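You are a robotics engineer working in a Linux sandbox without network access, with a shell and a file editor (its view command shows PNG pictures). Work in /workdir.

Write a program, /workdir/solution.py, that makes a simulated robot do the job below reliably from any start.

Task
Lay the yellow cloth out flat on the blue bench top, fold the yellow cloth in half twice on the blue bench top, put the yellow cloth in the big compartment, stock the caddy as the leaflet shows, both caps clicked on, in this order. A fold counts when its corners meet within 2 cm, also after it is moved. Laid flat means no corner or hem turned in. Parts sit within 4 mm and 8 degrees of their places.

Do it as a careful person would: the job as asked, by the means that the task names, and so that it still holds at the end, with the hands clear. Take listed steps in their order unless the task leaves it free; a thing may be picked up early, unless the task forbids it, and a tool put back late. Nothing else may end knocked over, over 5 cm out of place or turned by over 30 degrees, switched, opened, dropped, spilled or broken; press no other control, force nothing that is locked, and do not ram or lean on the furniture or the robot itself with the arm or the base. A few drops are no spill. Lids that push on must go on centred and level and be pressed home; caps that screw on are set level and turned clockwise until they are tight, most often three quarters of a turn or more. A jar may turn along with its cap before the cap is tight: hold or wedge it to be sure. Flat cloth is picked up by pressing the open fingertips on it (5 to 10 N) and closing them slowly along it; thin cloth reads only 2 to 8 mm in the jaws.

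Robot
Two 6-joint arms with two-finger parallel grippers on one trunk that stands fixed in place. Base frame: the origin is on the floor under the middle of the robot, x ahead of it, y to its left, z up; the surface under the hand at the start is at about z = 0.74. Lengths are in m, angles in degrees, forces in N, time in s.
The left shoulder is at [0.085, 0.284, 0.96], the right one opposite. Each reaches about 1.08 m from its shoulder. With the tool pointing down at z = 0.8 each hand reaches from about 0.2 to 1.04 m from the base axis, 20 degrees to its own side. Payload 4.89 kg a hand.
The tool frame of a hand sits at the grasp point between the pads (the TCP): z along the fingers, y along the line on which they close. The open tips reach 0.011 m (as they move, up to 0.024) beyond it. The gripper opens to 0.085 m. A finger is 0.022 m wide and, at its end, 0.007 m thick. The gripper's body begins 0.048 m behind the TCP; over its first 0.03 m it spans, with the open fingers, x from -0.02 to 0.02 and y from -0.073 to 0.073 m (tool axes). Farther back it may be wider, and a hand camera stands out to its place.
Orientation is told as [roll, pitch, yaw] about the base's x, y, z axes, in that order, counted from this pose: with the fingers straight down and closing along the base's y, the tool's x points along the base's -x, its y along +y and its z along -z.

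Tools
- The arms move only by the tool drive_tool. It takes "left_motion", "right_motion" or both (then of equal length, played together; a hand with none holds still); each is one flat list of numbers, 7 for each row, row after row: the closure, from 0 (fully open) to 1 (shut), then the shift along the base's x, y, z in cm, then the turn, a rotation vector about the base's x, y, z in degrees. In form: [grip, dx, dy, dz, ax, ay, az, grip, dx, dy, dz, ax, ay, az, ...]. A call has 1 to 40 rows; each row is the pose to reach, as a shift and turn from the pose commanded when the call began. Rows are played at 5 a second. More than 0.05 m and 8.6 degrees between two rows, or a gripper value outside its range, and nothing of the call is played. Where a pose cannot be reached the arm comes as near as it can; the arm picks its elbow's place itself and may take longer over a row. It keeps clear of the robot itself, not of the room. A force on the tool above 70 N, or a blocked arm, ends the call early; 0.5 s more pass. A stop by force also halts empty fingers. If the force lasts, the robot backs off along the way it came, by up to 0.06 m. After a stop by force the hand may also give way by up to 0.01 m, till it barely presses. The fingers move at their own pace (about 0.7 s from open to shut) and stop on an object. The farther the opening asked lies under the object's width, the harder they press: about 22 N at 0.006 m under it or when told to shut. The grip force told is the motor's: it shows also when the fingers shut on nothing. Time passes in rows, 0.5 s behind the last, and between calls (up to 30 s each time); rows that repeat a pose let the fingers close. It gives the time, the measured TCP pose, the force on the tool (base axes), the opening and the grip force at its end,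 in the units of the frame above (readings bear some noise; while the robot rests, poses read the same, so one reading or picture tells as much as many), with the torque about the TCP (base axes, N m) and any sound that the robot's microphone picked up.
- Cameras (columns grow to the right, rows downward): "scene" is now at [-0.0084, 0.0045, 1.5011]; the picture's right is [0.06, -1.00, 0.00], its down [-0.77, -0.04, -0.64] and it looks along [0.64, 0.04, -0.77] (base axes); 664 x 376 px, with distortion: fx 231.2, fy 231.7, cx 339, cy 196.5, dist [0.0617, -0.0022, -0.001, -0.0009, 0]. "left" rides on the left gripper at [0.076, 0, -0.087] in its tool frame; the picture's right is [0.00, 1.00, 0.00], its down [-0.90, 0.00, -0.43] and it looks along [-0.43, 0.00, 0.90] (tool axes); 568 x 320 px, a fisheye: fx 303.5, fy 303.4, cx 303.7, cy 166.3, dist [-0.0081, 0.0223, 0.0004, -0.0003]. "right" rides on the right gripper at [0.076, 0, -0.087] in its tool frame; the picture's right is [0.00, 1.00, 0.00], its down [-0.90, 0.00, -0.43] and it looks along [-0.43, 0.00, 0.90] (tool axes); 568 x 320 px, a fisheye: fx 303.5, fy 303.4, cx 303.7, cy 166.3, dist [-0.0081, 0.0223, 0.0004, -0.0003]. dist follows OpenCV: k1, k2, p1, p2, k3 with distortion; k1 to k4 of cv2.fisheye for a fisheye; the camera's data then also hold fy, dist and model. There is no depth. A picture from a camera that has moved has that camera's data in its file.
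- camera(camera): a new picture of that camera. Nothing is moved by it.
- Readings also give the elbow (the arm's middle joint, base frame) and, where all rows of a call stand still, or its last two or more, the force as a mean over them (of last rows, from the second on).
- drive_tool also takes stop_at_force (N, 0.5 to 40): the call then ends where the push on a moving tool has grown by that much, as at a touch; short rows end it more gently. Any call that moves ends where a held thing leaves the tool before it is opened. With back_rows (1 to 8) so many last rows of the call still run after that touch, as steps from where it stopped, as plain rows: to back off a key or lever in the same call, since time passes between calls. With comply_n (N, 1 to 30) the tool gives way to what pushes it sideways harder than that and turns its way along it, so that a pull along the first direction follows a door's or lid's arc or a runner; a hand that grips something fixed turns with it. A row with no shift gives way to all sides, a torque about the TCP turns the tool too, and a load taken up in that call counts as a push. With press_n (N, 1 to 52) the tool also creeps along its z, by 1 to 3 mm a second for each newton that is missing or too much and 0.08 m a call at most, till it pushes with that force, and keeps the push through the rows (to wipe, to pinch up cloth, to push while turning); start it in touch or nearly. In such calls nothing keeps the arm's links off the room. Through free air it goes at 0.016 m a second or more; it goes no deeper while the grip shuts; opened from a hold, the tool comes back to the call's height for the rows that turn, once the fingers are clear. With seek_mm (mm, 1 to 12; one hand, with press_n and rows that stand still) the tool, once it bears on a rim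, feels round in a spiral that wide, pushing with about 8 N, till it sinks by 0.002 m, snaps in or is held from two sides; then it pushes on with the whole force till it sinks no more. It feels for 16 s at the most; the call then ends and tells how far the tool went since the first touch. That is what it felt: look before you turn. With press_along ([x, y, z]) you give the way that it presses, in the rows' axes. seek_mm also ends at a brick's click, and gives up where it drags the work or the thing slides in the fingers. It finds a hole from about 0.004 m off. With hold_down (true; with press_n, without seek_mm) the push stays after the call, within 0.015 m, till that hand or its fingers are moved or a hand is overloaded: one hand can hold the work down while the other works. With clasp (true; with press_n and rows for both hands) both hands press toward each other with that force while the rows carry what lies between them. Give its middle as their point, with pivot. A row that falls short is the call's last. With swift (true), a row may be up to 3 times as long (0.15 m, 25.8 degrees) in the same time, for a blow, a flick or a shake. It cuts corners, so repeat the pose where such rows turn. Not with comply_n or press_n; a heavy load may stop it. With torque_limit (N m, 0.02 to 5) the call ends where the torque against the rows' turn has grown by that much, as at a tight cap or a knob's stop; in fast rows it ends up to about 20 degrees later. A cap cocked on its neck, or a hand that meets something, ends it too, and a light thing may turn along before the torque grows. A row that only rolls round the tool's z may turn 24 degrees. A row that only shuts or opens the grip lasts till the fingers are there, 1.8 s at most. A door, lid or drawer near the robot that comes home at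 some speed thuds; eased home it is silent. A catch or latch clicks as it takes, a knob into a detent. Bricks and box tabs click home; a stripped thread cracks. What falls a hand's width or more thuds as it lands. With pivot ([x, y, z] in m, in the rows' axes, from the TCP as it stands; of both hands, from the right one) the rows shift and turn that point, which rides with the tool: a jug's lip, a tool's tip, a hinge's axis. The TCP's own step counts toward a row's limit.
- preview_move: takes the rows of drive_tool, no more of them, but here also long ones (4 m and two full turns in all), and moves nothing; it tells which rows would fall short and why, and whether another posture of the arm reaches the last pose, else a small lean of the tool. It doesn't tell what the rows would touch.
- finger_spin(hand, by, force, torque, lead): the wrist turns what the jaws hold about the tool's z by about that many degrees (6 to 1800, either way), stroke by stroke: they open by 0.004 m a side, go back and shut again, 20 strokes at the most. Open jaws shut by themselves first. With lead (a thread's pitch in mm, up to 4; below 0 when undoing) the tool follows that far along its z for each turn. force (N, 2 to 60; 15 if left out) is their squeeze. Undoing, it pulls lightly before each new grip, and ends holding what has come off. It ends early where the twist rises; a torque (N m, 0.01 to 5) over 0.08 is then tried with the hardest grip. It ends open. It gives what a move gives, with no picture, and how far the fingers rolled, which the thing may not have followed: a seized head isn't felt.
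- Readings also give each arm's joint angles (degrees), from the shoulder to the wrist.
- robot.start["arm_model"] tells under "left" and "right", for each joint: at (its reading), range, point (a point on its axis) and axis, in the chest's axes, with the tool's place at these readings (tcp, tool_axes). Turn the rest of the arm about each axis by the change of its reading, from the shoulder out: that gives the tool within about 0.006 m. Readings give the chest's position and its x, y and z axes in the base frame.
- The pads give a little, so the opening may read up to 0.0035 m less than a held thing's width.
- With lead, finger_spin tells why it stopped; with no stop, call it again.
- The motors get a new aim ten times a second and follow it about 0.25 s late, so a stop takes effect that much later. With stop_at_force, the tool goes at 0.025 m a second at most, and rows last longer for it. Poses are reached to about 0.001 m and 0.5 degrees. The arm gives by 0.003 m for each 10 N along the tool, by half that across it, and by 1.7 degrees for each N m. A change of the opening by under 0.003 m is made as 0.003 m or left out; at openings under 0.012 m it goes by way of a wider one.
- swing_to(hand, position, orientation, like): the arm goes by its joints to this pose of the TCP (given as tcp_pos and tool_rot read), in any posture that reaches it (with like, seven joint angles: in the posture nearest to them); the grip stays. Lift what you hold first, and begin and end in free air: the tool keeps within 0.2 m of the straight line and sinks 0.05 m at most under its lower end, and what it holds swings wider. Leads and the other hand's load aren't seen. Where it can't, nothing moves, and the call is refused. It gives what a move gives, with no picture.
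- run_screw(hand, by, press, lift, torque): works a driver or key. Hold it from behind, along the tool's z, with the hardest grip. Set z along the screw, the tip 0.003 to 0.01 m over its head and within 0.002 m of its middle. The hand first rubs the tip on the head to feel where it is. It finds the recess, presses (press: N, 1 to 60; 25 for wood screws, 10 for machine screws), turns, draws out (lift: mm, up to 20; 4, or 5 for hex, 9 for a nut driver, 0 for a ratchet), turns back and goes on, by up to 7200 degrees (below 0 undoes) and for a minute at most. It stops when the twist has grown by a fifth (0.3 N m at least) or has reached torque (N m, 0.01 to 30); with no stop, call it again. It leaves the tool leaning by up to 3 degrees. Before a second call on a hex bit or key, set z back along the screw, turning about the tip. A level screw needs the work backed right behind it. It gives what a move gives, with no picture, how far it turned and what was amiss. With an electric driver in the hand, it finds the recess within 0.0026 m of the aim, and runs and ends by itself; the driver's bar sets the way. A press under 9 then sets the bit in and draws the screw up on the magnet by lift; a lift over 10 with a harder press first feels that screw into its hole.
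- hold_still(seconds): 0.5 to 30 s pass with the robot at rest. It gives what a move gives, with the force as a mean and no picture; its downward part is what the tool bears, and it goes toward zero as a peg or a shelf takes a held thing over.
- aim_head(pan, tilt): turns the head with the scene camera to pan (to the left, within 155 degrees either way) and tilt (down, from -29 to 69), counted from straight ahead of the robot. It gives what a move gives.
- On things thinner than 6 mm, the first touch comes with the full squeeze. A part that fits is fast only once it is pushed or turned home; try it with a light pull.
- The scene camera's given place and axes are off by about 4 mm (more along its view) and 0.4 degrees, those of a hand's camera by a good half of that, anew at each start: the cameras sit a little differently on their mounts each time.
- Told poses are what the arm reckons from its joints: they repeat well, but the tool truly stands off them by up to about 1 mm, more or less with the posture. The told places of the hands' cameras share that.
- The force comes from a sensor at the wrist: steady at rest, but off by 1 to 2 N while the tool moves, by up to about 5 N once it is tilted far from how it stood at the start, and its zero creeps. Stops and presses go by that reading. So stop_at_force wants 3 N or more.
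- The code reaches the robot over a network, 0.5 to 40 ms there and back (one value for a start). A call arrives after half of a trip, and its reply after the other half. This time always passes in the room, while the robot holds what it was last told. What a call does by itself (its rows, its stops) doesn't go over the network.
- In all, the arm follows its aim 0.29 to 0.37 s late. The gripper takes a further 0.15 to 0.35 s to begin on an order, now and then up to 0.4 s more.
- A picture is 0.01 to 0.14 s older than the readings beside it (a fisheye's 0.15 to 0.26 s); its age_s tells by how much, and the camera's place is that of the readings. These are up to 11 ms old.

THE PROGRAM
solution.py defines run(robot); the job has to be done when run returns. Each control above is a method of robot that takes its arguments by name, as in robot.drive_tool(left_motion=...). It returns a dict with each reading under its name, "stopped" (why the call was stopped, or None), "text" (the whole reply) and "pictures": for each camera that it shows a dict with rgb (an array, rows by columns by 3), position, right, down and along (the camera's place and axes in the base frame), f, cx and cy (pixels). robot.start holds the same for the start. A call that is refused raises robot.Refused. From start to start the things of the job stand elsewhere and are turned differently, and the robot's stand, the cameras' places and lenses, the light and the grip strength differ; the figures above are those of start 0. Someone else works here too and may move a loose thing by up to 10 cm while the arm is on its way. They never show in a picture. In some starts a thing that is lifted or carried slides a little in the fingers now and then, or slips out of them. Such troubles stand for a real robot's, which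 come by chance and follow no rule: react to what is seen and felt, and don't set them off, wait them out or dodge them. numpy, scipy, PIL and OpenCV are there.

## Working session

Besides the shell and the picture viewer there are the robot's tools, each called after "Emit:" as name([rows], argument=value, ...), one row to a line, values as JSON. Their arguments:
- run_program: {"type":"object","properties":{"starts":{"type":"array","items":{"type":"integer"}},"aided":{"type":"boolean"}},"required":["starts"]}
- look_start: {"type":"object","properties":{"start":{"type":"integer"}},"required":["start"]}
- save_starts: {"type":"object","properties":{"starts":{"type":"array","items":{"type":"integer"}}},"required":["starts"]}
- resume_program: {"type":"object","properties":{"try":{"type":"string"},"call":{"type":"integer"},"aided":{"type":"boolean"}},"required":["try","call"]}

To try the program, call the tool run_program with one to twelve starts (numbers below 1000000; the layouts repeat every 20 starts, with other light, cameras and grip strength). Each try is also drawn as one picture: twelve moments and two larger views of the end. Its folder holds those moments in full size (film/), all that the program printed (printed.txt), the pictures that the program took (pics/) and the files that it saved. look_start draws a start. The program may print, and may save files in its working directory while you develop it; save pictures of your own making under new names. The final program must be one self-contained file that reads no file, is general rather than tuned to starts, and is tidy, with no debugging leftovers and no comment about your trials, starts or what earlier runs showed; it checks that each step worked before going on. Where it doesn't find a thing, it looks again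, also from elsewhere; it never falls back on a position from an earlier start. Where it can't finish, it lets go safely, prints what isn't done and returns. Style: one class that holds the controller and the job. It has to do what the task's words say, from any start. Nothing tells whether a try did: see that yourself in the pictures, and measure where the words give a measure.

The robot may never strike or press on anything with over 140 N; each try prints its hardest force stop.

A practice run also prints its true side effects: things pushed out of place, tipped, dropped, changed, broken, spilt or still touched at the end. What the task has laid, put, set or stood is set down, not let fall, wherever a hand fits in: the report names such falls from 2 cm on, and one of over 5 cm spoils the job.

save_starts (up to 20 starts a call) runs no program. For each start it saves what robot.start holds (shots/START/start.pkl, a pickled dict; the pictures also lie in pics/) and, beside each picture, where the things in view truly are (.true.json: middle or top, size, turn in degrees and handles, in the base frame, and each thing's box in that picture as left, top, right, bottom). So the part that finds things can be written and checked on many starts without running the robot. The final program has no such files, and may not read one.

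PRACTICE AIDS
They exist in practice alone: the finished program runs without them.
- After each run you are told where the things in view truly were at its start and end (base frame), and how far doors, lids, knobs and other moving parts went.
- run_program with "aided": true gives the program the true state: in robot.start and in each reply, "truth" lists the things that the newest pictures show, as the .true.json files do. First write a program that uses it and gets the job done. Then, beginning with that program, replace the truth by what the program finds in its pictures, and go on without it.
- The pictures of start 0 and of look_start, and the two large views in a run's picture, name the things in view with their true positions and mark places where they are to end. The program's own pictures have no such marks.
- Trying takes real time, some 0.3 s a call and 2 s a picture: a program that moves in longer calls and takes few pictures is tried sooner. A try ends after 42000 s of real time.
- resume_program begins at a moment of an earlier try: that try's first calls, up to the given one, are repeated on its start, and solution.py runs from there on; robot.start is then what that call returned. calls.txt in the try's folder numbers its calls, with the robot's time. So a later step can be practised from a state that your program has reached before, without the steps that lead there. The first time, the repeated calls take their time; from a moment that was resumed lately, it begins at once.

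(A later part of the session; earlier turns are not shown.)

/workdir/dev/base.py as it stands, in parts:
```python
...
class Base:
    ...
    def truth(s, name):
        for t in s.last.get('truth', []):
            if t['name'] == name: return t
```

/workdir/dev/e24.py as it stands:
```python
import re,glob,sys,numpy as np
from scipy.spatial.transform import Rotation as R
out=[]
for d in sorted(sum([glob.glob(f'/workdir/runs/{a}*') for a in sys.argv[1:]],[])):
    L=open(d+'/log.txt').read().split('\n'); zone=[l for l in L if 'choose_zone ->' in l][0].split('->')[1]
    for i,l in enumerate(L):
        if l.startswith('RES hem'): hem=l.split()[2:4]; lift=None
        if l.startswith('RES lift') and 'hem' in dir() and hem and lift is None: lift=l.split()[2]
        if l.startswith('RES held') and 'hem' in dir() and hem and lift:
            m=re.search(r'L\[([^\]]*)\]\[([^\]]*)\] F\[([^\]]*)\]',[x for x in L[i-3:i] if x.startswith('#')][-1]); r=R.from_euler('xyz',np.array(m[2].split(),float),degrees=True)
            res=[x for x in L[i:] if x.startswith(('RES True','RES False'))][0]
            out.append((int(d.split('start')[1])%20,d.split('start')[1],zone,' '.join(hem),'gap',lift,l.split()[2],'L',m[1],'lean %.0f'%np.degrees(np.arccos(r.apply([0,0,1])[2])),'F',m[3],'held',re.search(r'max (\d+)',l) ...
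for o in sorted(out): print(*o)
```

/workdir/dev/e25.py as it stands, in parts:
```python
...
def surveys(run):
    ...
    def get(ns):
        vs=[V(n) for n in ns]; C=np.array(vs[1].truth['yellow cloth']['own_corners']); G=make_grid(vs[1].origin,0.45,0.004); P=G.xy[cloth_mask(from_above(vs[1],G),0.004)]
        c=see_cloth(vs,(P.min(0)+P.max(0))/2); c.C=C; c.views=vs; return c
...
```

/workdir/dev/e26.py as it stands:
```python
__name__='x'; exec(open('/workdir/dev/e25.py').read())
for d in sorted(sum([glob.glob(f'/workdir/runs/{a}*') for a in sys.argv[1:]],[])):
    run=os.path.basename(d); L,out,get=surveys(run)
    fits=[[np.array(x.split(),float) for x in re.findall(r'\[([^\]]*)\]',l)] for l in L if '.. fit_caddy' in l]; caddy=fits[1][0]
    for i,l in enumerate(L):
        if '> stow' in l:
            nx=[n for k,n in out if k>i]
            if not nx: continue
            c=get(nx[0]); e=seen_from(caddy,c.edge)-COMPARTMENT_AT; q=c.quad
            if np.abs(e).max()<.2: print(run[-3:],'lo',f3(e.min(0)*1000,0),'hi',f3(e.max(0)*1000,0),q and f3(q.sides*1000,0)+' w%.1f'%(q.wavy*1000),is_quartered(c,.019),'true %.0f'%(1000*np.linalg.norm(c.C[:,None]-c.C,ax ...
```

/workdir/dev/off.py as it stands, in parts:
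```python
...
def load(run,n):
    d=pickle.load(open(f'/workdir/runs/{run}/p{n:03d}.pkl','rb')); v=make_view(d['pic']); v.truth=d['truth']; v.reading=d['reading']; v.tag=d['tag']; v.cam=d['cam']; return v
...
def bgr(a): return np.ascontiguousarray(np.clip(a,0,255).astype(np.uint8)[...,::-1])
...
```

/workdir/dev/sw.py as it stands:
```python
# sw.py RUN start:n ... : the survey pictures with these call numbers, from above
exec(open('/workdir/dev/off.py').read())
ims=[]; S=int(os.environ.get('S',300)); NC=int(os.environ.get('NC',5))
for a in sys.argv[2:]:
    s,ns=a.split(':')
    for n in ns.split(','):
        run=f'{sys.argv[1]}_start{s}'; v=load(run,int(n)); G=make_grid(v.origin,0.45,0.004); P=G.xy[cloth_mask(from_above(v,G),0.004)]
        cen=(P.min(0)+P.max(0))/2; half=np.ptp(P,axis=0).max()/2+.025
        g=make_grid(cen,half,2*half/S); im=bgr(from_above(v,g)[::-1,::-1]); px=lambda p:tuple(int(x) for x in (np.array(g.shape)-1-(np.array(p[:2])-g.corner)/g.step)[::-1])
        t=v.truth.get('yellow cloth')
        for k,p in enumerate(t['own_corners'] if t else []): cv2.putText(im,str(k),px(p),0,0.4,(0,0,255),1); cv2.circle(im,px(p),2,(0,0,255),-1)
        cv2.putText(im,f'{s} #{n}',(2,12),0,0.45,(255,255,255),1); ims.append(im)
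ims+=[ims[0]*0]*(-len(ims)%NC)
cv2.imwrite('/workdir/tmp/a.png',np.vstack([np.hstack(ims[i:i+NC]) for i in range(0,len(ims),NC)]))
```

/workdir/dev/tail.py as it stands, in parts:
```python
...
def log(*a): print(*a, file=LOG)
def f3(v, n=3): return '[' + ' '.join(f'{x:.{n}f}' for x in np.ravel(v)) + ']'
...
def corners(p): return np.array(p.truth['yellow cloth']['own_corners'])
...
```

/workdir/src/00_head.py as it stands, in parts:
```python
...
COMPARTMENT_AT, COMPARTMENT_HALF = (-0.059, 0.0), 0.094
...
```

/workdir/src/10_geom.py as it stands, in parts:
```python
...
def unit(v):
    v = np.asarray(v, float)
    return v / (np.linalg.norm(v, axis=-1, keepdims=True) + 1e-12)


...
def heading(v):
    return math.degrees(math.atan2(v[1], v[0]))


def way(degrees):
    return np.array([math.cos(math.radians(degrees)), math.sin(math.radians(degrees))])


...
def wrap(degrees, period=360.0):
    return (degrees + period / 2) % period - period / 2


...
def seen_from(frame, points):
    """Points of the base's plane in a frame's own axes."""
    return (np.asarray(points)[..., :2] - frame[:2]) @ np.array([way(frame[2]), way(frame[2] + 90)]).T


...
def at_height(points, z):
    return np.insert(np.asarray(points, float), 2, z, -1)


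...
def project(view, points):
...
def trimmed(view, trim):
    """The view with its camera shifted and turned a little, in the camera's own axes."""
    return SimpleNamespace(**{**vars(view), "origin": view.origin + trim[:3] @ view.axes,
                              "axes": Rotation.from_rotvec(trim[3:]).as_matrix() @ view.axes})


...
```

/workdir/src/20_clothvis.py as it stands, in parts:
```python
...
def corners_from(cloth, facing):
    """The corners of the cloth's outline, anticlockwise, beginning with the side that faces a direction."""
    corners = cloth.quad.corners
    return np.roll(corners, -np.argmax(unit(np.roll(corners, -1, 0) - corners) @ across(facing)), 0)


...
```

Emit:
run_program(starts=[181,182,183,184,187,188,189,191,192,194,195,197], aided=true)

```text
start 181: the program ran to its end; ended at 764 s after 360 calls; force stops 0; side effects: none; picture: runs/065_start181/film.png
truly, at the start (base frame, m): yellow cloth middle [0.573, -0.243, 0.757], its own corners [[0.462, -0.228, 0.746], [0.578, -0.243, 0.741], [0.663, -0.16, 0.741], [0.511, -0.279, 0.757]], 21% lying open; blue bench top top [0.68, 0.17, 0.74], turned -90.0 degrees; big compartment top [0.558, 0.165, 0.748], turned -93.0 degrees; cleaning caddy middle [0.555, 0.106, 0.756], turned -93.0 degrees; spray bottle middle [0.383, 0.207, 0.794], turned -90.0 degrees; dust puffer middle [0.383, 0.146, 0.8], turned -90.0 degrees; gel pot middle [0.384, -0.042, 0.766], turned -90.0 degrees; key brush middle [0.397, 0.297, 0.781], turned -106.0 degrees; swab tube middle [0.31, 0.146, 0.779], turned -87.0 degrees; spray cap middle [0.31, 0.221, 0.752], turned -40.0 degrees; swab tube cap middle [0.396, 0.033, 0.752], turned 115.0 degrees; caddy leaflet middle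 [0.837, 0.198, 0.873], turned -73.0 degrees
truly, at the end (base frame, m): yellow cloth middle [0.556, 0.173, 0.753], its own corners [[0.478, 0.112, 0.749], [0.476, 0.115, 0.75], [0.487, 0.1, 0.76], [0.486, 0.12, 0.758]], 26% lying open; blue bench top top [0.68, 0.17, 0.74], turned -90.0 degrees; big compartment top [0.558, 0.165, 0.748], turned -93.0 degrees; cleaning caddy middle [0.555, 0.106, 0.756], turned -93.0 degrees; spray bottle middle [0.612, 0.031, 0.798], turned -150.0 degrees; dust puffer middle [0.609, -0.025, 0.804], turned -150.0 degrees; gel pot middle [0.488, 0.009, 0.77], turned -90.0 degrees; key brush middle [0.551, 0.035, 0.789], turned -155.0 degrees; swab tube middle [0.55, -0.021, 0.787], turned -87.0 degrees; spray cap middle [0.612, 0.031, 0.84], turned -10.0 degrees; swab tube cap middle [0.55, -0.021, 0.826], turned 125.0 degrees; orange staff t-shirt middle [0.677, 0.797, 0.788], its own corners (two of the hem, then the upper outer ends) [[0.686, 0.703, 0.748], [0.658, 0.807, 0.746], [0.807, 0.717, 0.756], [0.618, 0.728, 0.745]], the middle of its top edge [0.71, 0.908, 0.748], 12% lying open
The job is done.

start 182: the program ran to its end; ended at 690 s after 318 calls; force stops 0; side effects: none; picture: runs/065_start182/film.png
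truly, at the start (base frame, m): yellow cloth middle [0.731, -0.175, 0.762], its own corners [[0.637, -0.234, 0.741], [0.739, -0.191, 0.741], [0.779, -0.057, 0.742], [0.727, -0.229, 0.741]], 20% lying open; blue bench top top [0.83, 0.27, 0.74], turned -90.0 degrees; big compartment top [0.703, 0.259, 0.748], turned -90.0 degrees; cleaning caddy middle [0.703, 0.2, 0.756], turned -90.0 degrees; spray bottle middle [0.518, 0.303, 0.794], turned -90.0 degrees; dust puffer middle [0.518, 0.242, 0.8], turned -90.0 degrees; gel pot middle [0.518, 0.054, 0.766], turned -90.0 degrees; key brush middle [0.569, 0.424, 0.752], turned 151.0 degrees; swab tube middle [0.459, 0.2, 0.779], turned -178.0 degrees; spray cap middle [0.494, 0.394, 0.752], turned -82.0 degrees; swab tube cap middle [0.496, 0.16, 0.752], turned -179.0 degrees; stock tray middle [0.518, 0.2, 0.746], turned -90.0 degrees; caddy leaflet middle [0.926, 0.273, 0.873], turned -90.0 degrees
truly, at the end (base frame, m): yellow cloth middle [0.701, 0.26, 0.752], its own corners [[0.625, 0.197, 0.749], [0.624, 0.196, 0.751], [0.621, 0.195, 0.753], [0.628, 0.205, 0.759]], 27% lying open; blue bench top top [0.83, 0.27, 0.74], turned -90.0 degrees; big compartment top [0.703, 0.259, 0.748], turned -90.0 degrees; cleaning caddy middle [0.703, 0.2, 0.756], turned -90.0 degrees; spray bottle middle [0.764, 0.127, 0.798], turned -155.0 degrees; dust puffer middle [0.762, 0.071, 0.804], turned 32.0 degrees; gel pot middle [0.641, 0.1, 0.77], turned -90.0 degrees; key brush middle [0.702, 0.129, 0.789], turned 94.0 degrees; swab tube middle [0.704, 0.072, 0.787], turned -178.0 degrees; spray cap middle [0.764, 0.127, 0.84], turned -83.0 degrees; swab tube cap middle [0.704, 0.072, 0.826], turned 161.0 degrees
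The job is done.

start 183: the program ran to its end; ended at 622 s after 285 calls; force stops 0; side effects: none; picture: runs/065_start183/film.png
truly, at the start (base frame, m): yellow cloth middle [0.514, -0.145, 0.759], its own corners [[0.399, -0.161, 0.741], [0.497, -0.142, 0.741], [0.591, -0.063, 0.741], [0.504, -0.207, 0.764]], 20% lying open; blue bench top top [0.68, 0.27, 0.74], turned -90.0 degrees; big compartment top [0.546, 0.278, 0.748], turned -92.0 degrees; cleaning caddy middle [0.544, 0.219, 0.756], turned -92.0 degrees; spray bottle middle [0.341, 0.397, 0.79], turned -166.0 degrees; dust puffer middle [0.35, 0.241, 0.8], turned -92.0 degrees; gel pot middle [0.344, 0.053, 0.766], turned -92.0 degrees; key brush middle [0.348, 0.189, 0.785], turned -92.0 degrees; swab tube middle [0.347, 0.147, 0.783], turned -92.0 degrees; spray cap middle [0.354, 0.349, 0.756], turned -92.0 degrees; swab tube cap middle [0.346, 0.106, 0.752], turned -92.0 degrees; caddy leaflet middle [0.777, 0.234, 0.873], turned -86.0 degrees; stock tray middle [0.349, 0.199, 0.746], turned -92.0 degrees
truly, at the end (base frame, m): yellow cloth middle [0.549, 0.277, 0.753], its own corners [[0.455, 0.244, 0.753], [0.454, 0.244, 0.761], [0.454, 0.252, 0.762], [0.46, 0.251, 0.751]], 26% lying open; blue bench top top [0.68, 0.27, 0.74], turned -90.0 degrees; big compartment top [0.546, 0.278, 0.748], turned -92.0 degrees; cleaning caddy middle [0.544, 0.219, 0.756], turned -92.0 degrees; spray bottle middle [0.602, 0.144, 0.798], turned 134.0 degrees; dust puffer middle [0.599, 0.09, 0.804], turned -42.0 degrees; gel pot middle [0.477, 0.122, 0.77], turned -92.0 degrees; key brush middle [0.542, 0.146, 0.789], turned -142.0 degrees; swab tube middle [0.54, 0.092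, 0.787], turned -162.0 degrees; spray cap middle [0.602, 0.144, 0.84], turned -7.0 degrees; swab tube cap middle [0.54, 0.092, 0.826], turned -42.0 degrees
The job is done.

start 184: the program ran to its end; ended at 1017 s after 450 calls; force stops 0; side effects: none; picture: runs/065_start184/film.png
truly, at the start (base frame, m): yellow cloth middle [0.591, -0.251, 0.76], its own corners [[0.5, -0.308, 0.741], [0.6, -0.264, 0.741], [0.653, -0.13, 0.743], [0.588, -0.314, 0.741]], 21% lying open; blue bench top top [0.73, 0.17, 0.74], turned -90.0 degrees; big compartment top [0.615, 0.149, 0.748], turned -95.0 degrees; cleaning caddy middle [0.609, 0.09, 0.756], turned -95.0 degrees; spray bottle middle [0.406, 0.206, 0.794], turned 85.0 degrees; dust puffer middle [0.418, 0.142, 0.8], turned -90.0 degrees; gel pot middle [0.418, -0.046, 0.766], turned -90.0 degrees; key brush middle [0.361, 0.064, 0.781], turned -87.0 degrees; swab tube middle [0.434, 0.082, 0.783], turned -13.0 degrees; spray cap middle [0.361, 0.135, 0.752], turned -90.0 degrees; swab tube cap middle [0.418, 0.007, 0.752], turned -90.0 degrees; stock tray middle [0.418, 0.1, 0.746], turned -90.0 degrees; caddy leaflet middle [0.869, 0.153, 0.873], turned -88.0 degrees
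truly, at the end (base frame, m): yellow cloth middle [0.617, 0.156, 0.752], its own corners [[0.544, 0.092, 0.75], [0.544, 0.092, 0.752], [0.542, 0.091, 0.754], [0.543, 0.09, 0.756]], 26% lying open; blue bench top top [0.73, 0.17, 0.74], turned -90.0 degrees; big compartment top [0.615, 0.149, 0.748], turned -95.0 degrees; cleaning caddy middle [0.609, 0.09, 0.756], turned -95.0 degrees; spray bottle middle [0.663, 0.012, 0.798], turned 136.0 degrees; dust puffer middle [0.657, -0.044, 0.804], turned 90.0 degrees; gel pot middle [0.538, -0.003, 0.77], turned -90.0 degrees; key brush middle [0.602, 0.018, 0.789], turned -137.0 degrees; swab tube middle [0.598, -0.037, 0.787], turned -15.0 degrees; spray cap middle [0.663, 0.012, 0.84], turned -60.0 degrees; swab tube cap middle [0.598, -0.037, 0.826], turned 30.0 degrees; orange staff t-shirt middle [0.727, 0.797, 0.788], its own corners (two of the hem, then the upper outer ends) [[0.736, 0.703, 0.748], [0.708, 0.807, 0.746], [0.857, 0.717, 0.756], [0.668, 0.728, 0.745]], the middle of its top edge [0.76, 0.908, 0.748], 12% lying open
The job is done.

start 187: the program ran to its end; ended at 632 s after 299 calls; force stops 0; side effects: none; picture: runs/065_start187/film.png
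truly, at the start (base frame, m): yellow cloth middle [0.619, -0.31, 0.76], its own corners [[0.517, -0.328, 0.741], [0.61, -0.303, 0.741], [0.72, -0.212, 0.741], [0.568, -0.352, 0.767]], 19% lying open; blue bench top top [0.78, 0.17, 0.74], turned -90.0 degrees; big compartment top [0.639, 0.164, 0.748], turned -86.0 degrees; cleaning caddy middle [0.644, 0.105, 0.756], turned -86.0 degrees; spray bottle middle [0.404, 0.121, 0.79], turned -128.0 degrees; dust puffer middle [0.468, 0.142, 0.8], turned -90.0 degrees; gel pot middle [0.468, -0.046, 0.766], turned -90.0 degrees; key brush middle [0.474, 0.072, 0.785], turned 29.0 degrees; swab tube middle [0.455, 0.195, 0.783], turned -55.0 degrees; spray cap middle [0.425, 0.293, 0.752], turned 72.0 degrees; swab tube cap middle [0.468, 0.007, 0.752], turned -90.0 degrees; caddy leaflet middle [0.906, 0.078, 0.873], turned -85.0 degrees; stock tray middle [0.468, 0.1, 0.746], turned -90.0 degrees
truly, at the end (base frame, m): yellow cloth middle [0.632, 0.161, 0.753], its own corners [[0.546, 0.137, 0.768], [0.547, 0.144, 0.77], [0.544, 0.142, 0.777], [0.546, 0.138, 0.759]], 25% lying open; blue bench top top [0.78, 0.17, 0.74], turned -90.0 degrees; big compartment top [0.639, 0.164, 0.748], turned -86.0 degrees; cleaning caddy middle [0.644, 0.105, 0.756], turned -86.0 degrees; spray bottle middle [0.709, 0.037, 0.798], turned -178.0 degrees; dust puffer middle [0.714, -0.018, 0.804], turned 40.0 degrees; gel pot middle [0.59, 0.0, 0.77], turned -90.0 degrees; key brush middle [0.649, 0.033, 0.789], turned -11.0 degrees; swab tube middle [0.655, -0.023, 0.787], turned -50.0 degrees; spray cap middle [0.709, 0.037, 0.84], turned 174.0 degrees; swab tube cap middle [0.655, -0.023, 0.826], turned 0.0 degrees
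The job is done.

start 188: the program ran to its end; ended at 619 s after 286 calls; force stops 0; side effects: none; picture: runs/065_start188/film.png
truly, at the start (base frame, m): yellow cloth middle [0.631, -0.196, 0.758], its own corners [[0.513, -0.215, 0.741], [0.633, -0.214, 0.741], [0.679, -0.105, 0.747], [0.627, -0.276, 0.741]], 25% lying open; blue bench top top [0.78, 0.17, 0.74], turned -90.0 degrees; big compartment top [0.658, 0.175, 0.748], turned -92.0 degrees; cleaning caddy middle [0.656, 0.116, 0.756], turned -92.0 degrees; spray bottle middle [0.406, 0.23, 0.79], turned -16.0 degrees; dust puffer middle [0.468, 0.142, 0.8], turned -90.0 degrees; gel pot middle [0.468, -0.046, 0.766], turned -90.0 degrees; key brush middle [0.468, 0.09, 0.785], turned -90.0 degrees; swab tube middle [0.457, 0.038, 0.783], turned 77.0 degrees; spray cap middle [0.474, 0.292, 0.752], turned 72.0 degrees; swab tube cap middle [0.41, 0.026, 0.748], turned -4.0 degrees; stock tray middle [0.468, 0.1, 0.746], turned -90.0 degrees; caddy leaflet middle [0.943, 0.142, 0.873], turned -94.0 degrees
truly, at the end (base frame, m): yellow cloth middle [0.663, 0.176, 0.752], its own corners [[0.592, 0.109, 0.754], [0.591, 0.112, 0.749], [0.589, 0.111, 0.761], [0.588, 0.11, 0.759]], 26% lying open; blue bench top top [0.78, 0.17, 0.74], turned -90.0 degrees; big compartment top [0.658, 0.175, 0.748], turned -92.0 degrees; cleaning caddy middle [0.656, 0.116, 0.756], turned -92.0 degrees; spray bottle middle [0.714, 0.042, 0.798], turned -76.0 degrees; dust puffer middle [0.712, -0.013, 0.804], turned -50.0 degrees; gel pot middle [0.592, 0.018, 0.77], turned -90.0 degrees; key brush middle [0.654, 0.044, 0.789], turned -140.0 degrees; swab tube middle [0.653, -0.012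, 0.787], turned 27.0 degrees; spray cap middle [0.714, 0.042, 0.84], turned 163.0 degrees; swab tube cap middle [0.653, -0.012, 0.826], turned 26.0 degrees
The job is done.

start 189: the program ran to its end; ended at 662 s after 281 calls; force stops 0; side effects: none; picture: runs/065_start189/film.png
truly, at the start (base frame, m): yellow cloth middle [0.649, -0.271, 0.76], its own corners [[0.552, -0.319, 0.741], [0.653, -0.288, 0.741], [0.723, -0.155, 0.742], [0.653, -0.343, 0.741]], 26% lying open; blue bench top top [0.78, 0.17, 0.74], turned -90.0 degrees; big compartment top [0.657, 0.171, 0.748], turned -86.0 degrees; cleaning caddy middle [0.661, 0.112, 0.756], turned -86.0 degrees; spray bottle middle [0.468, 0.203, 0.794], turned -90.0 degrees; dust puffer middle [0.468, 0.142, 0.8], turned -90.0 degrees; gel pot middle [0.484, 0.011, 0.766], turned 110.0 degrees; key brush middle [0.484, -0.053, 0.785], turned -100.0 degrees; swab tube middle [0.402, 0.056, 0.779], turned -36.0 degrees; spray cap middle [0.468, 0.25, 0.756], turned -90.0 degrees; swab tube cap middle [0.41, 0.173, 0.748], turned 110.0 degrees; stock tray middle [0.468, 0.1, 0.746], turned -90.0 degrees
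truly, at the end (base frame, m): yellow cloth middle [0.485, -0.27, 0.754], its own corners [[0.429, -0.298, 0.742], [0.472, -0.295, 0.742], [0.395, -0.249, 0.743], [0.467, -0.438, 0.748]], 25% lying open; blue bench top top [0.78, 0.17, 0.74], turned -90.0 degrees; big compartment top [0.657, 0.171, 0.748], turned -86.0 degrees; cleaning caddy middle [0.661, 0.112, 0.756], turned -86.0 degrees; spray bottle middle [0.468, 0.203, 0.794], turned -90.0 degrees; dust puffer middle [0.468, 0.142, 0.8], turned -90.0 degrees; gel pot middle [0.484, 0.011, 0.766], turned 110.0 degrees; key brush middle [0.484, -0.053, 0.785], turned -99.0 degrees; swab tube middle [0.402, 0.056, 0.779], turned -36.0 degrees; spray cap middle [0.468, 0.25, 0.756], turned -90.0 degrees; swab tube cap middle [0.41, 0.173, 0.748], turned 110.0 degrees; stock tray middle [0.468, 0.1, 0.746], turned -90.0 degrees
 long')
                              ^^^^^^^^^^^^^^^^^^^^^^^^^^^^^
SystemError: too long

start 191: the program ran to its end; ended at 632 s after 285 calls; force stops 0; side effects: none; picture: runs/065_start191/film.png
truly, at the start (base frame, m): yellow cloth middle [0.639, -0.174, 0.759], its own corners [[0.544, -0.226, 0.741], [0.643, -0.189, 0.741], [0.718, -0.05, 0.741], [0.657, -0.254, 0.741]], 28% lying open; blue bench top top [0.73, 0.22, 0.74], turned -90.0 degrees; big compartment top [0.604, 0.211, 0.748], turned -94.0 degrees; cleaning caddy middle [0.599, 0.152, 0.756], turned -94.0 degrees; spray bottle middle [0.395, 0.265, 0.794], turned -80.0 degrees; dust puffer middle [0.418, 0.192, 0.8], turned -90.0 degrees; gel pot middle [0.419, 0.017, 0.766], turned -169.0 degrees; key brush middle [0.413, 0.13, 0.785], turned -49.0 degrees; swab tube middle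 [0.361, 0.049, 0.779], turned -46.0 degrees; spray cap middle [0.361, 0.199, 0.752], turned 162.0 degrees; swab tube cap middle [0.361, -0.003, 0.748], turned -14.0 degrees; caddy leaflet middle [0.85, 0.16, 0.873], turned -84.0 degrees; stock tray middle [0.418, 0.15, 0.746], turned -90.0 degrees
truly, at the end (base frame, m): yellow cloth middle [0.603, 0.217, 0.752], its own corners [[0.527, 0.155, 0.75], [0.528, 0.154, 0.753], [0.521, 0.156, 0.756], [0.523, 0.162, 0.759]], 27% lying open; blue bench top top [0.73, 0.22, 0.74], turned -90.0 degrees; big compartment top [0.604, 0.211, 0.748], turned -94.0 degrees; cleaning caddy middle [0.6, 0.152, 0.756], turned -94.0 degrees; spray bottle middle [0.655, 0.077, 0.798], turned -30.0 degrees; dust puffer middle [0.649, 0.021, 0.804], turned 100.0 degrees; gel pot middle [0.53, 0.057, 0.77], turned -169.0 degrees; key brush middle [0.594, 0.08, 0.789], turned -99.0 degrees; swab tube middle [0.59, 0.025, 0.787], turned -45.0 degrees; spray cap middle [0.655, 0.077, 0.84], turned 163.0 degrees; swab tube cap middle [0.59, 0.025, 0.826], turned 5.0 degrees
The job is done.

start 192: the program ran to its end; ended at 659 s after 312 calls; force stops 0; side effects: none; picture: runs/065_start192/film.png
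truly, at the start (base frame, m): yellow cloth middle [0.554, -0.278, 0.761], its own corners [[0.446, -0.313, 0.741], [0.558, -0.297, 0.741], [0.596, -0.197, 0.749], [0.537, -0.342, 0.741]], 23% lying open; blue bench top top [0.73, 0.17, 0.74], turned -90.0 degrees; big compartment top [0.585, 0.171, 0.748], turned -90.0 degrees; cleaning caddy middle [0.585, 0.112, 0.756], turned -90.0 degrees; spray bottle middle [0.411, 0.208, 0.794], turned -94.0 degrees; dust puffer middle [0.407, 0.147, 0.8], turned -94.0 degrees; gel pot middle [0.386, -0.011, 0.766], turned 150.0 degrees; key brush middle [0.404, 0.095, 0.785], turned -94.0 degrees; swab tube middle [0.401, 0.053, 0.783], turned -94.0 degrees; spray cap middle [0.385, 0.252, 0.756], turned -105.0 degrees; swab tube cap middle [0.476, -0.094, 0.748], turned 76.0 degrees; caddy leaflet middle [0.816, 0.087, 0.873], turned -94.0 degrees; stock tray middle [0.404, 0.105, 0.746], turned -94.0 degrees
truly, at the end (base frame, m): yellow cloth middle [0.587, 0.178, 0.752], its own corners [[0.518, 0.106, 0.757], [0.522, 0.106, 0.749], [0.524, 0.104, 0.75], [0.533, 0.117, 0.752]], 27% lying open; blue bench top top [0.73, 0.17, 0.74], turned -90.0 degrees; big compartment top [0.585, 0.171, 0.748], turned -90.0 degrees; cleaning caddy middle [0.585, 0.112, 0.756], turned -90.0 degrees; spray bottle middle [0.646, 0.04, 0.798], turned -154.0 degrees; dust puffer middle [0.645, -0.016, 0.804], turned -104.0 degrees; gel pot middle [0.523, 0.011, 0.77], turned 150.0 degrees; key brush middle [0.586, 0.04, 0.789], turned -134.0 degrees; swab tube middle [0.587, -0.016, 0.787], turned -164.0 degrees; spray cap middle [0.646, 0.04, 0.84], turned -107.0 degrees; swab tube cap middle [0.587, -0.016, 0.826], turned 45.0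 degrees; orange staff t-shirt middle [0.727, 0.797, 0.788], its own corners (two of the hem, then the upper outer ends) [[0.736, 0.703, 0.748], [0.708, 0.807, 0.746], [0.857, 0.717, 0.756], [0.668, 0.728, 0.745]], the middle of its top edge [0.76, 0.908, 0.748], 12% lying open
The job is done.

start 194: the program ran to its end; ended at 577 s after 271 calls; force stops 0; side effects: none; picture: runs/065_start194/film.png
truly, at the start (base frame, m): yellow cloth middle [0.586, -0.215, 0.761], its own corners [[0.488, -0.257, 0.741], [0.593, -0.23, 0.741], [0.632, -0.128, 0.753], [0.58, -0.267, 0.741]], 18% lying open; blue bench top top [0.78, 0.17, 0.74], turned -90.0 degrees; big compartment top [0.641, 0.144, 0.748], turned -91.0 degrees; cleaning caddy middle [0.64, 0.085, 0.756], turned -91.0 degrees; spray bottle middle [0.468, 0.203, 0.794], turned -90.0 degrees; dust puffer middle [0.478, 0.145, 0.8], turned 6.0 degrees; gel pot middle [0.468, -0.046, 0.766], turned -90.0 degrees; key brush middle [0.472, 0.26, 0.785], turned 0.0 degrees; swab tube middle [0.492, 0.048, 0.783], turned 176.0 degrees; spray cap middle [0.413, 0.286, 0.752], turned 180.0 degrees; swab tube cap middle [0.468, 0.007, 0.752], turned -90.0 degrees; caddy leaflet middle [0.92, 0.187, 0.873], turned -93.0 degrees; stock tray middle [0.468, 0.1, 0.746], turned -90.0 degrees
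truly, at the end (base frame, m): yellow cloth middle [0.648, 0.15, 0.752], its own corners [[0.572, 0.089, 0.751], [0.571, 0.087, 0.752], [0.572, 0.093, 0.759], [0.573, 0.09, 0.749]], 26% lying open; blue bench top top [0.78, 0.17, 0.74], turned -90.0 degrees; big compartment top [0.641, 0.144, 0.748], turned -91.0 degrees; cleaning caddy middle [0.64, 0.085, 0.756], turned -91.0 degrees; spray bottle middle [0.699, 0.01, 0.798], turned 161.0 degrees; dust puffer middle [0.696, -0.046, 0.804], turned 147.0 degrees; gel pot middle [0.575, -0.013, 0.77], turned -90.0 degrees; key brush middle [0.639, 0.014, 0.789], turned -50.0 degrees; swab tube middle [0.637, -0.043, 0.787], turned 176.0 degrees; spray cap middle [0.699, 0.01, 0.84], turned -154.0 degrees; swab tube cap middle [0.637, -0.043, 0.826], turned 30.0 degrees
The job is done.

start 195: the program ran to its end; ended at 879 s after 422 calls; force stops 0; side effects: none; picture: runs/065_start195/film.png
truly, at the start (base frame, m): yellow cloth middle [0.636, -0.206, 0.761], its own corners [[0.523, -0.263, 0.741], [0.638, -0.221, 0.741], [0.702, -0.101, 0.741], [0.661, -0.268, 0.742]], 25% lying open; blue bench top top [0.83, 0.22, 0.74], turned -90.0 degrees; big compartment top [0.698, 0.199, 0.748], turned -81.0 degrees; cleaning caddy middle [0.707, 0.141, 0.756], turned -81.0 degrees; spray bottle middle [0.518, 0.253, 0.794], turned -90.0 degrees; dust puffer middle [0.518, 0.192, 0.8], turned -90.0 degrees; gel pot middle [0.518, 0.004, 0.766], turned -90.0 degrees; key brush middle [0.518, 0.14, 0.785], turned -90.0 degrees; swab tube middle [0.518, 0.098, 0.783], turned -90.0 degrees; spray cap middle [0.46, 0.263, 0.752], turned 27.0 degrees; swab tube cap middle [0.518, 0.057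, 0.752], turned -90.0 degrees; stock tray middle [0.518, 0.15, 0.746], turned -90.0 degrees
truly, at the end (base frame, m): yellow cloth middle [0.702, 0.207, 0.752], its own corners [[0.643, 0.129, 0.749], [0.643, 0.132, 0.751], [0.646, 0.124, 0.751], [0.661, 0.142, 0.755]], 26% lying open; blue bench top top [0.83, 0.22, 0.74], turned -90.0 degrees; big compartment top [0.698, 0.199, 0.748], turned -81.0 degrees; cleaning caddy middle [0.707, 0.141, 0.756], turned -81.0 degrees; spray bottle middle [0.779, 0.079, 0.798], turned -140.0 degrees; dust puffer middle [0.788, 0.024, 0.804], turned -95.0 degrees; gel pot middle [0.661, 0.032, 0.77], turned -85.0 degrees; key brush middle [0.718, 0.07, 0.789], turned -130.0 degrees; swab tube middle [0.728, 0.015, 0.787], turned -19.0 degrees; spray cap middle [0.779, 0.079, 0.84], turned 18.0 degrees; swab tube cap middle [0.728, 0.015, 0.826], turned -42.0 degrees
The job is done.

start 197: the program ran to its end; ended at 620 s after 291 calls; force stops 0; side effects: none; picture: runs/065_start197/film.png
truly, at the start (base frame, m): yellow cloth middle [0.445, -0.169, 0.76], its own corners [[0.341, -0.201, 0.741], [0.446, -0.187, 0.741], [0.534, -0.067, 0.741], [0.445, -0.237, 0.741]], 24% lying open; blue bench top top [0.68, 0.27, 0.74], turned -90.0 degrees; big compartment top [0.568, 0.163, 0.748], turned 88.0 degrees; cleaning caddy middle [0.57, 0.222, 0.756], turned 88.0 degrees; spray bottle middle [0.304, 0.215, 0.79], turned -81.0 degrees; dust puffer middle [0.366, 0.289, 0.8], turned -107.0 degrees; gel pot middle [0.368, 0.054, 0.766], turned -90.0 degrees; key brush middle [0.336, 0.392, 0.781], turned -57.0 degrees; swab tube middle [0.368, 0.148, 0.783], turned -90.0 degrees; spray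 cap middle [0.368, 0.35, 0.756], turned -90.0 degrees; swab tube cap middle [0.427, 0.15, 0.748], turned 130.0 degrees; caddy leaflet middle [0.8, 0.25, 0.873], turned -89.0 degrees; stock tray middle [0.368, 0.2, 0.746], turned -90.0 degrees
truly, at the end (base frame, m): yellow cloth middle [0.574, 0.172, 0.752], its own corners [[0.488, 0.121, 0.756], [0.487, 0.119, 0.759], [0.487, 0.126, 0.763], [0.491, 0.126, 0.749]], 26% lying open; blue bench top top [0.68, 0.27, 0.74], turned -90.0 degrees; big compartment top [0.568, 0.163, 0.748], turned 88.0 degrees; cleaning caddy middle [0.57, 0.222, 0.756], turned 88.0 degrees; spray bottle middle [0.513, 0.296, 0.798], turned -30.0 degrees; dust puffer middle [0.515, 0.352, 0.804], turned -159.0 degrees; gel pot middle [0.636, 0.32, 0.77], turned -90.0 degrees; key brush middle [0.572, 0.293, 0.789], turned -16.0 degrees; swab tube middle [0.576, 0.35, 0.787], turned -90.0 degrees; spray cap middle [0.513, 0.296, 0.84], turned -11.0 degrees; swab tube cap middle [0.576, 0.35, 0.826], turned 130.0 degrees
The job is done.
```

```bash
cd /workdir; python3 dev/sm3.py 065 | fold -w 250 | grep -v '^   \.'; python3 dev/e24.py 065 | cut -c1-170; python3 dev/e26.py 065
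```

```text
== 181 .20 c2c0N .33 c2c3F .52 c2c1N .68 c3c0F .91 c2c1HN #130 m288 b7 z[7 1 1 1] c3c0HF #151 m291 b7 z[13 1 1 1] c2c1HN #171 m289 b7 z[13 1 3 1] FLAT
  
== 182 .21 c2c0F .42 c2c1N .82 c3c0HF #95 m280 b32 z[5 1 5 1] c2c1HN #115 m271 b3 z[6 1 1 1] c3c0HF #136 m294 b5 z[5 3 1 6] FLAT
  
== 183 .18 c2c1F .55 c1c0N .91 c2c3HF #94 m276 b4 z[1 2 1 1] c1c0HN #114 m292 b4 z[2 1 3 1] FLAT
  
== 184 .20 c2c1F .91 c1c0HN #77 m290 b2 z[1 1 1 4] FLAT
  
== 187 .18 c2c0N .40 c2c3F .90 c1c0HN #99 m290 b16 z[1 1 1 1] c2c3HF #120 m292 b6 z[1 1 1 1] FLAT
  
== 188 .26 c2c3N .67 c1c0F .74 c3c0HN #93 m285 b3 z[8 5 11 2] c2c1HF #114 m292 b2 z[9 2 7 3] FLAT
  
== 189 .26 c2c0N .40 c3c0F .57 c2c1N .66 c3c2HN #110 m288 b8 z[5 14 7 6] c0c1HF #131 m280 b4 z[1 5 3 6] c3c2HN #151 m293 b11 z[3 16 4 1] c0c1HF #172 m292 b5 z[2 12 4 1] FLAT
== 191 .28 c0c3N .30 c2c3F .79 c1c0HN #93 m285 b6 z[2 1 3 1] c2c1HN #113 m291 b4 z[11 8 4 1] FLAT
  
== 192 .24 c2c0N .50 c3c0F .72 c3c2N .79 c0c1HF #112 m288 b7 z[3 1 6 1] c3c2HN #132 m293 b7 z[3 1 1 16] FLAT
  
== 194 .18 c2c1F .79 c1c0HN #77 m277 b5 z[1 1 1 2] c2c3HF #98 m295 b4 z[2 13 2 1] FLAT
  
== 195 .24 c2c0N .42 c2c0N .43 c3c0F .82 c2c1HN #111 m289 b13 z[7 1 4 1] c3c0HF #132 m291 b15 z[3 1 4 1] c2c1HN #152 m282 b4 z[5 1 6 1] c3c0HF #173 m276 b6 z[3 1 7 2] c2c1HN #193 m283 b2 z[5 1 7 1] c3c0HF #214 m273 b5 z[4 1 7 1] c2c1HN #234 m287 b5 z
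[5 1 7 1] FLAT
  
== 197 .24 c2c3F .82 c1c0HN #78 m290 b4 z[9 1 3 2] c2c3HF #99 m280 b4 z[9 1 1 1] c1c0HN #119 m293 b4 z[7 1 6 10] FLAT
  
1 181  [0.484 -0.310] edge 0.280 [263 -195] gap 2.5 2.5 L 0.4374 -0.4346 0.7745 lean 9 F 0.4 -0.1 -0.5 held 41 end 21
2 182  [0.632 -0.214] edge 0.430 [413 -97] gap 2.3 2.3 L 0.5750 -0.3449 0.7743 lean 5 F -0.5 0.0 1.5 held 40 end 14
3 183  [0.480 -0.214] edge 0.281 [264 -118] gap 2.5 2.5 L 0.4320 -0.3665 0.7731 lean 0 F -1.3 0.5 0.8 held 39 end 18
4 184  [0.536 -0.310] edge 0.329 [312 -194] gap 2.4 2.4 L 0.4741 -0.4381 0.7764 lean 15 F -0.2 0.2 -0.3 held 40 end 11
4 184  [0.536 -0.310] edge 0.329 [312 -194] gap 2.4 2.4 L 0.4752 -0.4382 0.7750 lean 14 F 0.9 -0.6 0.7 held 42 end 9
7 187  [0.576 -0.310] edge 0.380 [363 -194] gap 2.3 2.3 L 0.5222 -0.4413 0.7784 lean 22 F -0.5 1.2 2.1 held 36 end 18
8 188  [0.580 -0.314] edge 0.380 [363 -197] gap 2.5 2.5 L 0.5158 -0.4430 0.7765 lean 20 F -0.3 0.2 0.4 held 41 end 14
9 189  [0.576 -0.318] edge 0.380 [363 -204] gap 2.0 2.0 L 0.5228 -0.4368 0.7767 lean 20 F 0.1 0.5 3.0 held 39 end 19
11 191  [0.544 -0.274] edge 0.330 [313 -157] gap 2.4 2.4 L 0.4752 -0.4091 0.7769 lean 6 F 0.1 -0.2 5.5 held 40 end 13
12 192  [0.524 -0.354] edge 0.329 [312 -237] gap 2.4 2.4 L 0.4717 -0.4787 0.7770 lean 26 F 0.6 -0.5 0.3 held 39 end 18
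14 194  [0.576 -0.314] edge 0.379 [362 -197] gap 2.3 2.3 L 0.5220 -0.4417 0.7777 lean 22 F -0.4 2.1 2.5 held 37 end 10
15 195  [0.632 -0.262] edge 0.430 [413 -145] gap 2.4 2.4 L 0.5705 -0.3883 0.7765 lean 14 F -0.2 0.1 2.0 held 44 end 22
17 197  [0.484 -0.214] edge 0.281 [264 -99] gap 2.8 2.8 L 0.4312 -0.3474 0.7732 lean 0 F -0.5 -0.2 1.0 held 45 end 20
181 lo [-98 -84] hi [70 77] [156 155 148 163] w5.0 True true 21
182 lo [-93 -86] hi [81 83] [159 156 149 160] w1.2 True true 14
183 lo [-106 -94] hi [98 101] [159 147 152 162] w2.3 True true 14
184 lo [-109 -84] hi [82 101] [166 141 150 164] w3.1 False true 13
187 lo [-107 -102] hi [100 99] [158 152 149 155] w3.1 True true 19
188 lo [-88 -70] hi [74 87] [159 159 151 157] w1.7 True true 12
189 lo [-109 -91] hi [91 102] [162 155 152 157] w15.0 False true 31
191 lo [-95 -80] hi [69 81] [159 159 150 155] w2.5 True true 12
192 lo [-94 -74] hi [68 88] [158 157 161 150] w1.3 True true 19
194 lo [-97 -73] hi [72 90] [154 156 153 159] w1.6 True true 10
195 lo [-94 -69] hi [67 85] [160 153 159 152] w1.1 True true 24
197 lo [-76 -97] hi [106 82] [159 151 149 159] w2.9 True true 15
```

```bash
cd /workdir; python3 dev/e27.py 065; python3 - <<'E' > tmp/args
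import glob
for d in sorted(glob.glob('/workdir/runs/065_*')):
    L=open(d+'/log.txt').read().split('\n'); i=[k for k,l in enumerate(L) if '> stow' in l][0]; k=[k for k,l in enumerate(L) if '> survey_cloth' in l and k>i][0]
    print(d[-3:]+':'+L[k-1].split()[0][1:],end=' ')
E
S=230 NC=6 python3 dev/sw.py 065 $(cat tmp/args)
```

```text
-967 197 side -195 facing 99 lead -92 tip [332 -261] angle -13 mid [15 -7]
181 181 side 185 facing 96 lead 87 tip [329 -285] angle -3 mid [-14 -4]
185 195 side 291 facing 99 lead 99 tip [482 -305] angle -0 mid [-14 8]
216 184 side 160 facing 98 lead 85 tip [381 -331] angle -20 mid [-14 8]
220 192 side 196 facing 95 lead 90 tip [380 -330] angle 2 mid [-13 7]
227 187 side 246 facing 96 lead 95 tip [432 -360] angle -37 mid [-4 -1]
233 194 side 175 facing 97 lead 89 tip [434 -366] angle -5 mid [-12 9]
235 182 side 203 facing 99 lead 90 tip [479 -257] angle -7 mid [-6 -2]
235 189 side 239 facing 102 lead 94 tip [435 -360] angle -22 mid [-9 5]
254 188 side 191 facing 97 lead 88 tip [432 -354] angle -1 mid [-7 9]
259 191 side 155 facing 100 lead 86 tip [380 -316] angle -2 mid [-13 0]
287 183 side 174 facing 98 lead 88 tip [331 -283] angle -28 mid [-4 3]
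```

View /workdir/tmp/a.png

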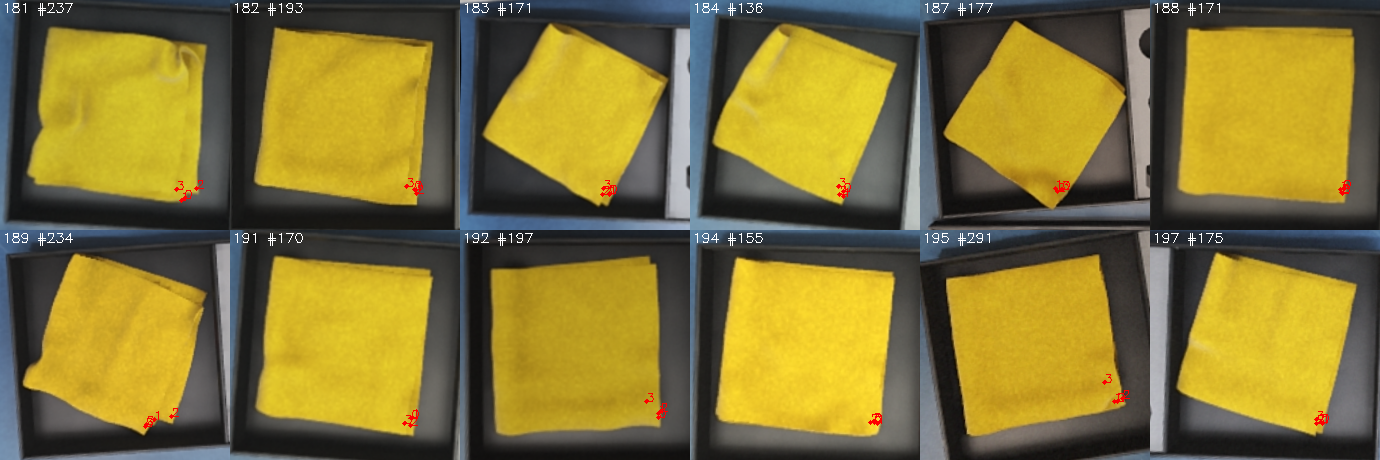

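```bash
cd /workdir; cat > dev/e29.py <<'E'
__name__='x'; exec(open('/workdir/dev/e25.py').read())
res=[]
def CS(l): return np.array([x.split() for x in re.findall(r'\[([^\]]*)\]',l) if len(x.split())==3][:4],float)
for d in sorted(sum([glob.glob(f'/workdir/runs/{a}*') for a in sys.argv[1:]],[])):
    run=os.path.basename(d); L,out,get=surveys(run)
    fits=[[np.array(x.split(),float) for x in re.findall(r'\[([^\]]*)\]',l)] for l in L if '.. fit_caddy' in l]; caddy=fits[1][0]
    for i,l in enumerate(L):
        if '> stow' in l:
            nx=[n for k,n in out if k>i]
            if not nx or not any('plan_scoop' in x for x in L[:i]): continue
            c=get(nx[0]); e=seen_from(caddy,c.edge)-COMPARTMENT_AT; q=c.quad
            if np.abs(e).max()<.2:
                k0=[k for k in range(i) if 'plan_scoop' in L[k]][-1]; a=L[k0]; b=[x for x in L[:i] if '> take_by_fold' in x][-1]; h=[x for x in L[:i] if x.startswith('RES held')][-1]
                shift=np.array(a.split('[')[1].split(']')[0].split(),float); mv=(CS(b)-CS(a))[:,:2].mean(0)-shift
                ang=np.mean([wrap(heading(q.corners[k]-q.corners[k-1])-caddy[2],90) for k in range(4)])
                dr=[x for x in L[k0:i] if 'drift_seen' in x][0].split('[')[1].split(']')[0]
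                tip=np.array(h.split('tips [')[1].split(']')[0].split(),float)[:2]/1000; qq=corners_from(c,way(80)); on=(tip-qq[1])@unit(qq[0]-qq[1])
                S=lambda l:'%.0f'%np.linalg.norm(CS(l)[:,None]-CS(l),axis=-1).max()
                res.append((round(ang),run[-3:],'shift',f3(shift,0),'lean',a.split('lean ')[1][:2],'drift',dr,'moved',f3(mv,0),'gap',b.split('RES ')[1][:3],h.split()[2],'grip at %.0f'%(1000*on),'spread',S(a),S(b),S(h))); break
for r in sorted(res): print(*r)
E
python3 dev/e29.py 064 065
```

```text
-41 171 shift [-30 0] lean 38 drift 0.7 -8.4 moved [-8 30] gap 3.9 3.9 grip at 35 spread 29 29 25
-37 187 shift [-26 0] lean 38 drift 1.1 -10.7 moved [-11 24] gap 4.3 4.0 grip at 46 spread 18 20 18
-28 183 shift [-27 0] lean 38 drift 1.4 -10.7 moved [-8 20] gap 5.5 5.5 grip at 47 spread 18 13 14
-22 161 shift [-14 75] lean 38 drift 2.2 -10.8 moved [-10 23] gap 4.0 3.6 grip at 44 spread 10 20 18
-22 189 shift [-7 0] lean 38 drift 2.1 -10.0 moved [-13 22] gap 6.4 4.4 grip at 50 spread 19 31 31
-20 184 shift [-23 25] lean 38 drift 1.5 -10.5 moved [-7 22] gap 6.8 4.8 grip at 51 spread 11 16 14
-13 197 shift [-22 0] lean 38 drift 1.6 -9.7 moved [-7 19] gap 7.6 7.3 grip at 56 spread 20 16 14
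-8 167 shift [-12 0] lean 38 drift 1.9 -8.8 moved [-8 18] gap 6.8 4.1 grip at 56 spread 11 8 10
-7 182 shift [-21 0] lean 38 drift 0.6 -3.8 moved [-1 4] gap 2.9 2.9 grip at 69 spread 14 14 14
-5 194 shift [-21 0] lean 38 drift 1.3 -10.3 moved [-3 8] gap 3.6 3.6 grip at 66 spread 10 11 9
-3 181 shift [-38 75] lean 38 drift 1.1 -9.5 moved [-1 3] gap 3.9 3.9 grip at 72 spread 21 22 21
-2 165 shift [-24 0] lean 38 drift 0.8 -5.1 moved [-2 4] gap 2.8 2.8 grip at 71 spread 18 24 18
-2 178 shift [-15 0] lean 38 drift 0.7 -2.3 moved [-0 1] gap 2.9 2.9 grip at 69 spread 31 36 34
-2 191 shift [-19 0] lean 38 drift 0.5 -2.8 moved [-2 4] gap 6.8 4.0 grip at 70 spread 13 18 13
-1 179 shift [-21 0] lean 38 drift 1.6 -8.4 moved [-2 9] gap 3.7 3.7 grip at 63 spread 13 11 12
-1 188 shift [-17 0] lean 38 drift 0.4 -3.4 moved [-0 4] gap 4.8 4.5 grip at 68 spread 14 13 13
0 160 shift [-21 0] lean 38 drift 1.2 -6.3 moved [-2 6] gap 4.4 4.0 grip at 67 spread 14 13 60
0 195 shift [-13 0] lean 38 drift 1.2 -6.9 moved [-2 4] gap 4.8 4.4 grip at 68 spread 22 22 24
1 166 shift [-18 0] lean 38 drift 0.4 -2.4 moved [-2 6] gap 3.2 2.9 grip at 72 spread 12 14 14
1 168 shift [-36 0] lean 38 drift -0.1 -7.4 moved [0 6] gap 4.0 4.4 grip at 73 spread 17 16 12
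1 170 shift [-20 0] lean 38 drift 1.2 -6.9 moved [-2 8] gap 3.7 3.3 grip at 66 spread 16 20 15
2 192 shift [-28 75] lean 38 drift 1.0 -10.4 moved [-0 2] gap 4.1 3.5 grip at 75 spread 18 18 20
```

```bash
cd /workdir; cat > dev/e30.py <<'E'
__name__='x'; exec(open('/workdir/dev/e25.py').read())
def CS(l): return np.array([x.split() for x in re.findall(r'\[([^\]]*)\]',l) if len(x.split())==3][:4],float)
ims=[]
for run in ['065_start187','065_start183','065_start189','065_start184','065_start192','065_start188','065_start182','064_start166']:
    L,out,get=surveys(run); k0=[k for k,l in enumerate(L) if 'plan_scoop' in l][0]; a=L[k0]
    fits=[[np.array(x.split(),float) for x in re.findall(r'\[([^\]]*)\]',l)] for l in L if '.. fit_caddy' in l]
    n=int([l for l in L[k0:] if 'camera left take_by' in l][0].split()[0][1:]); v=trimmed(load(run,n),fits[1][1]/1000)
    shift=np.array(a.split('[')[1].split(']')[0].split(),float); C=np.array(v.truth['yellow cloth']['own_corners'])*1000
    c=get([n for k,n in out if k<k0][-1]); print(run[-3:],'slide err',f3((C[:,:2]-CS(a)[:,:2]).mean(0)-shift,0),'top',v.truth['yellow cloth']['top_z'],'cam',f3(v.origin))
    im=bgr(v.rgb)
    for p in project(v,at_height(c.edge[::6]+shift/1000,.742)): cv2.circle(im,tuple(int(x) for x in p),1,(0,0,255),-1)
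    cv2.putText(im,run[-3:],(100,20),0,.6,(255,255,255),2); ims.append(im[:250,90:470])
cv2.imwrite('tmp/a.png',np.vstack([np.hstack(ims[:4]),np.hstack(ims[4:])]))
E
python3 dev/e30.py; awk '/plan_scoop/{f=1} f' runs/065_start187/log.txt | head -10 | cut -c1-170
```

```text
187 slide err [0 0] top 0.76 cam [0.349 -0.279 0.870]
183 slide err [0 0] top 0.758 cam [0.244 -0.204 0.873]
189 slide err [0 0] top 0.765 cam [0.346 -0.288 0.873]
184 slide err [1 -1] top 0.757 cam [0.294 -0.254 0.875]
192 slide err [2 -2] top 0.758 cam [0.300 -0.250 0.867]
188 slide err [0 1] top 0.757 cam [0.344 -0.281 0.874]
182 slide err [1 0] top 0.76 cam [0.391 -0.186 0.870]
166 slide err [0 1] top 0.755 cam [0.298 -0.188 0.870]
  > plan_scoop -> RES [-26 0] lean 38 [403 -494 4][404 -483 17][400 -487 20][401 -491 3]
#160 t357.2 take_by_fold<stow R[0.4866 -0.4302 0.7701][-0 -22 96] F[0.5 0.3 1.8] T[-0.15 0.07 0.03] g40.3/0 
#161 t360.4 take_by_fold<stow R[0.4608 -0.4304 0.7678][-0 -22 96] F[2.0 0.0 5.5] T[0.00 0.05 0.01] g40.9/1  right_still pressing with: 6
#162 t366.6 take_by_fold<stow L[0.4296 -0.3248 0.8014][-38 0 6] F[0.9 -0.2 0.1] T[0.02 0.12 -0.13] g45.2/0  right_still pressing with: 6
#163 camera left take_by_fold<stow
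   .. drift_seen [1.1 -10.7] 0.0s
#164 t375.9 take_by_fold<stow L[0.3734 -0.3711 0.7796][-38 -0 2] F[0.5 0.8 -0.7] T[-0.15 0.06 -0.10] g45.2/0  right_still pressing with: 6
#165 t378.9 take_by_fold<stow L[0.4324 -0.3621 0.7783][-38 0 6] F[0.5 0.0 -0.2] T[-0.03 0.07 -0.10] g45.2/0  right_still pressing with: 6
#166 t380.6 take_by_fold<stow L[0.4302 -0.3449 0.7726][-38 0 6] F[1.2 -0.5 0.0] T[0.00 0.13 -0.15] g4.3/32  right_still pressing with: 6
#167 t382.4 take_by_fold<stow R[0.4594 -0.4301 0.8164][-0 -22 96] F[-0.1 0.5 0.9] T[-0.13 0.00 -0.02] g40.3/0 
```

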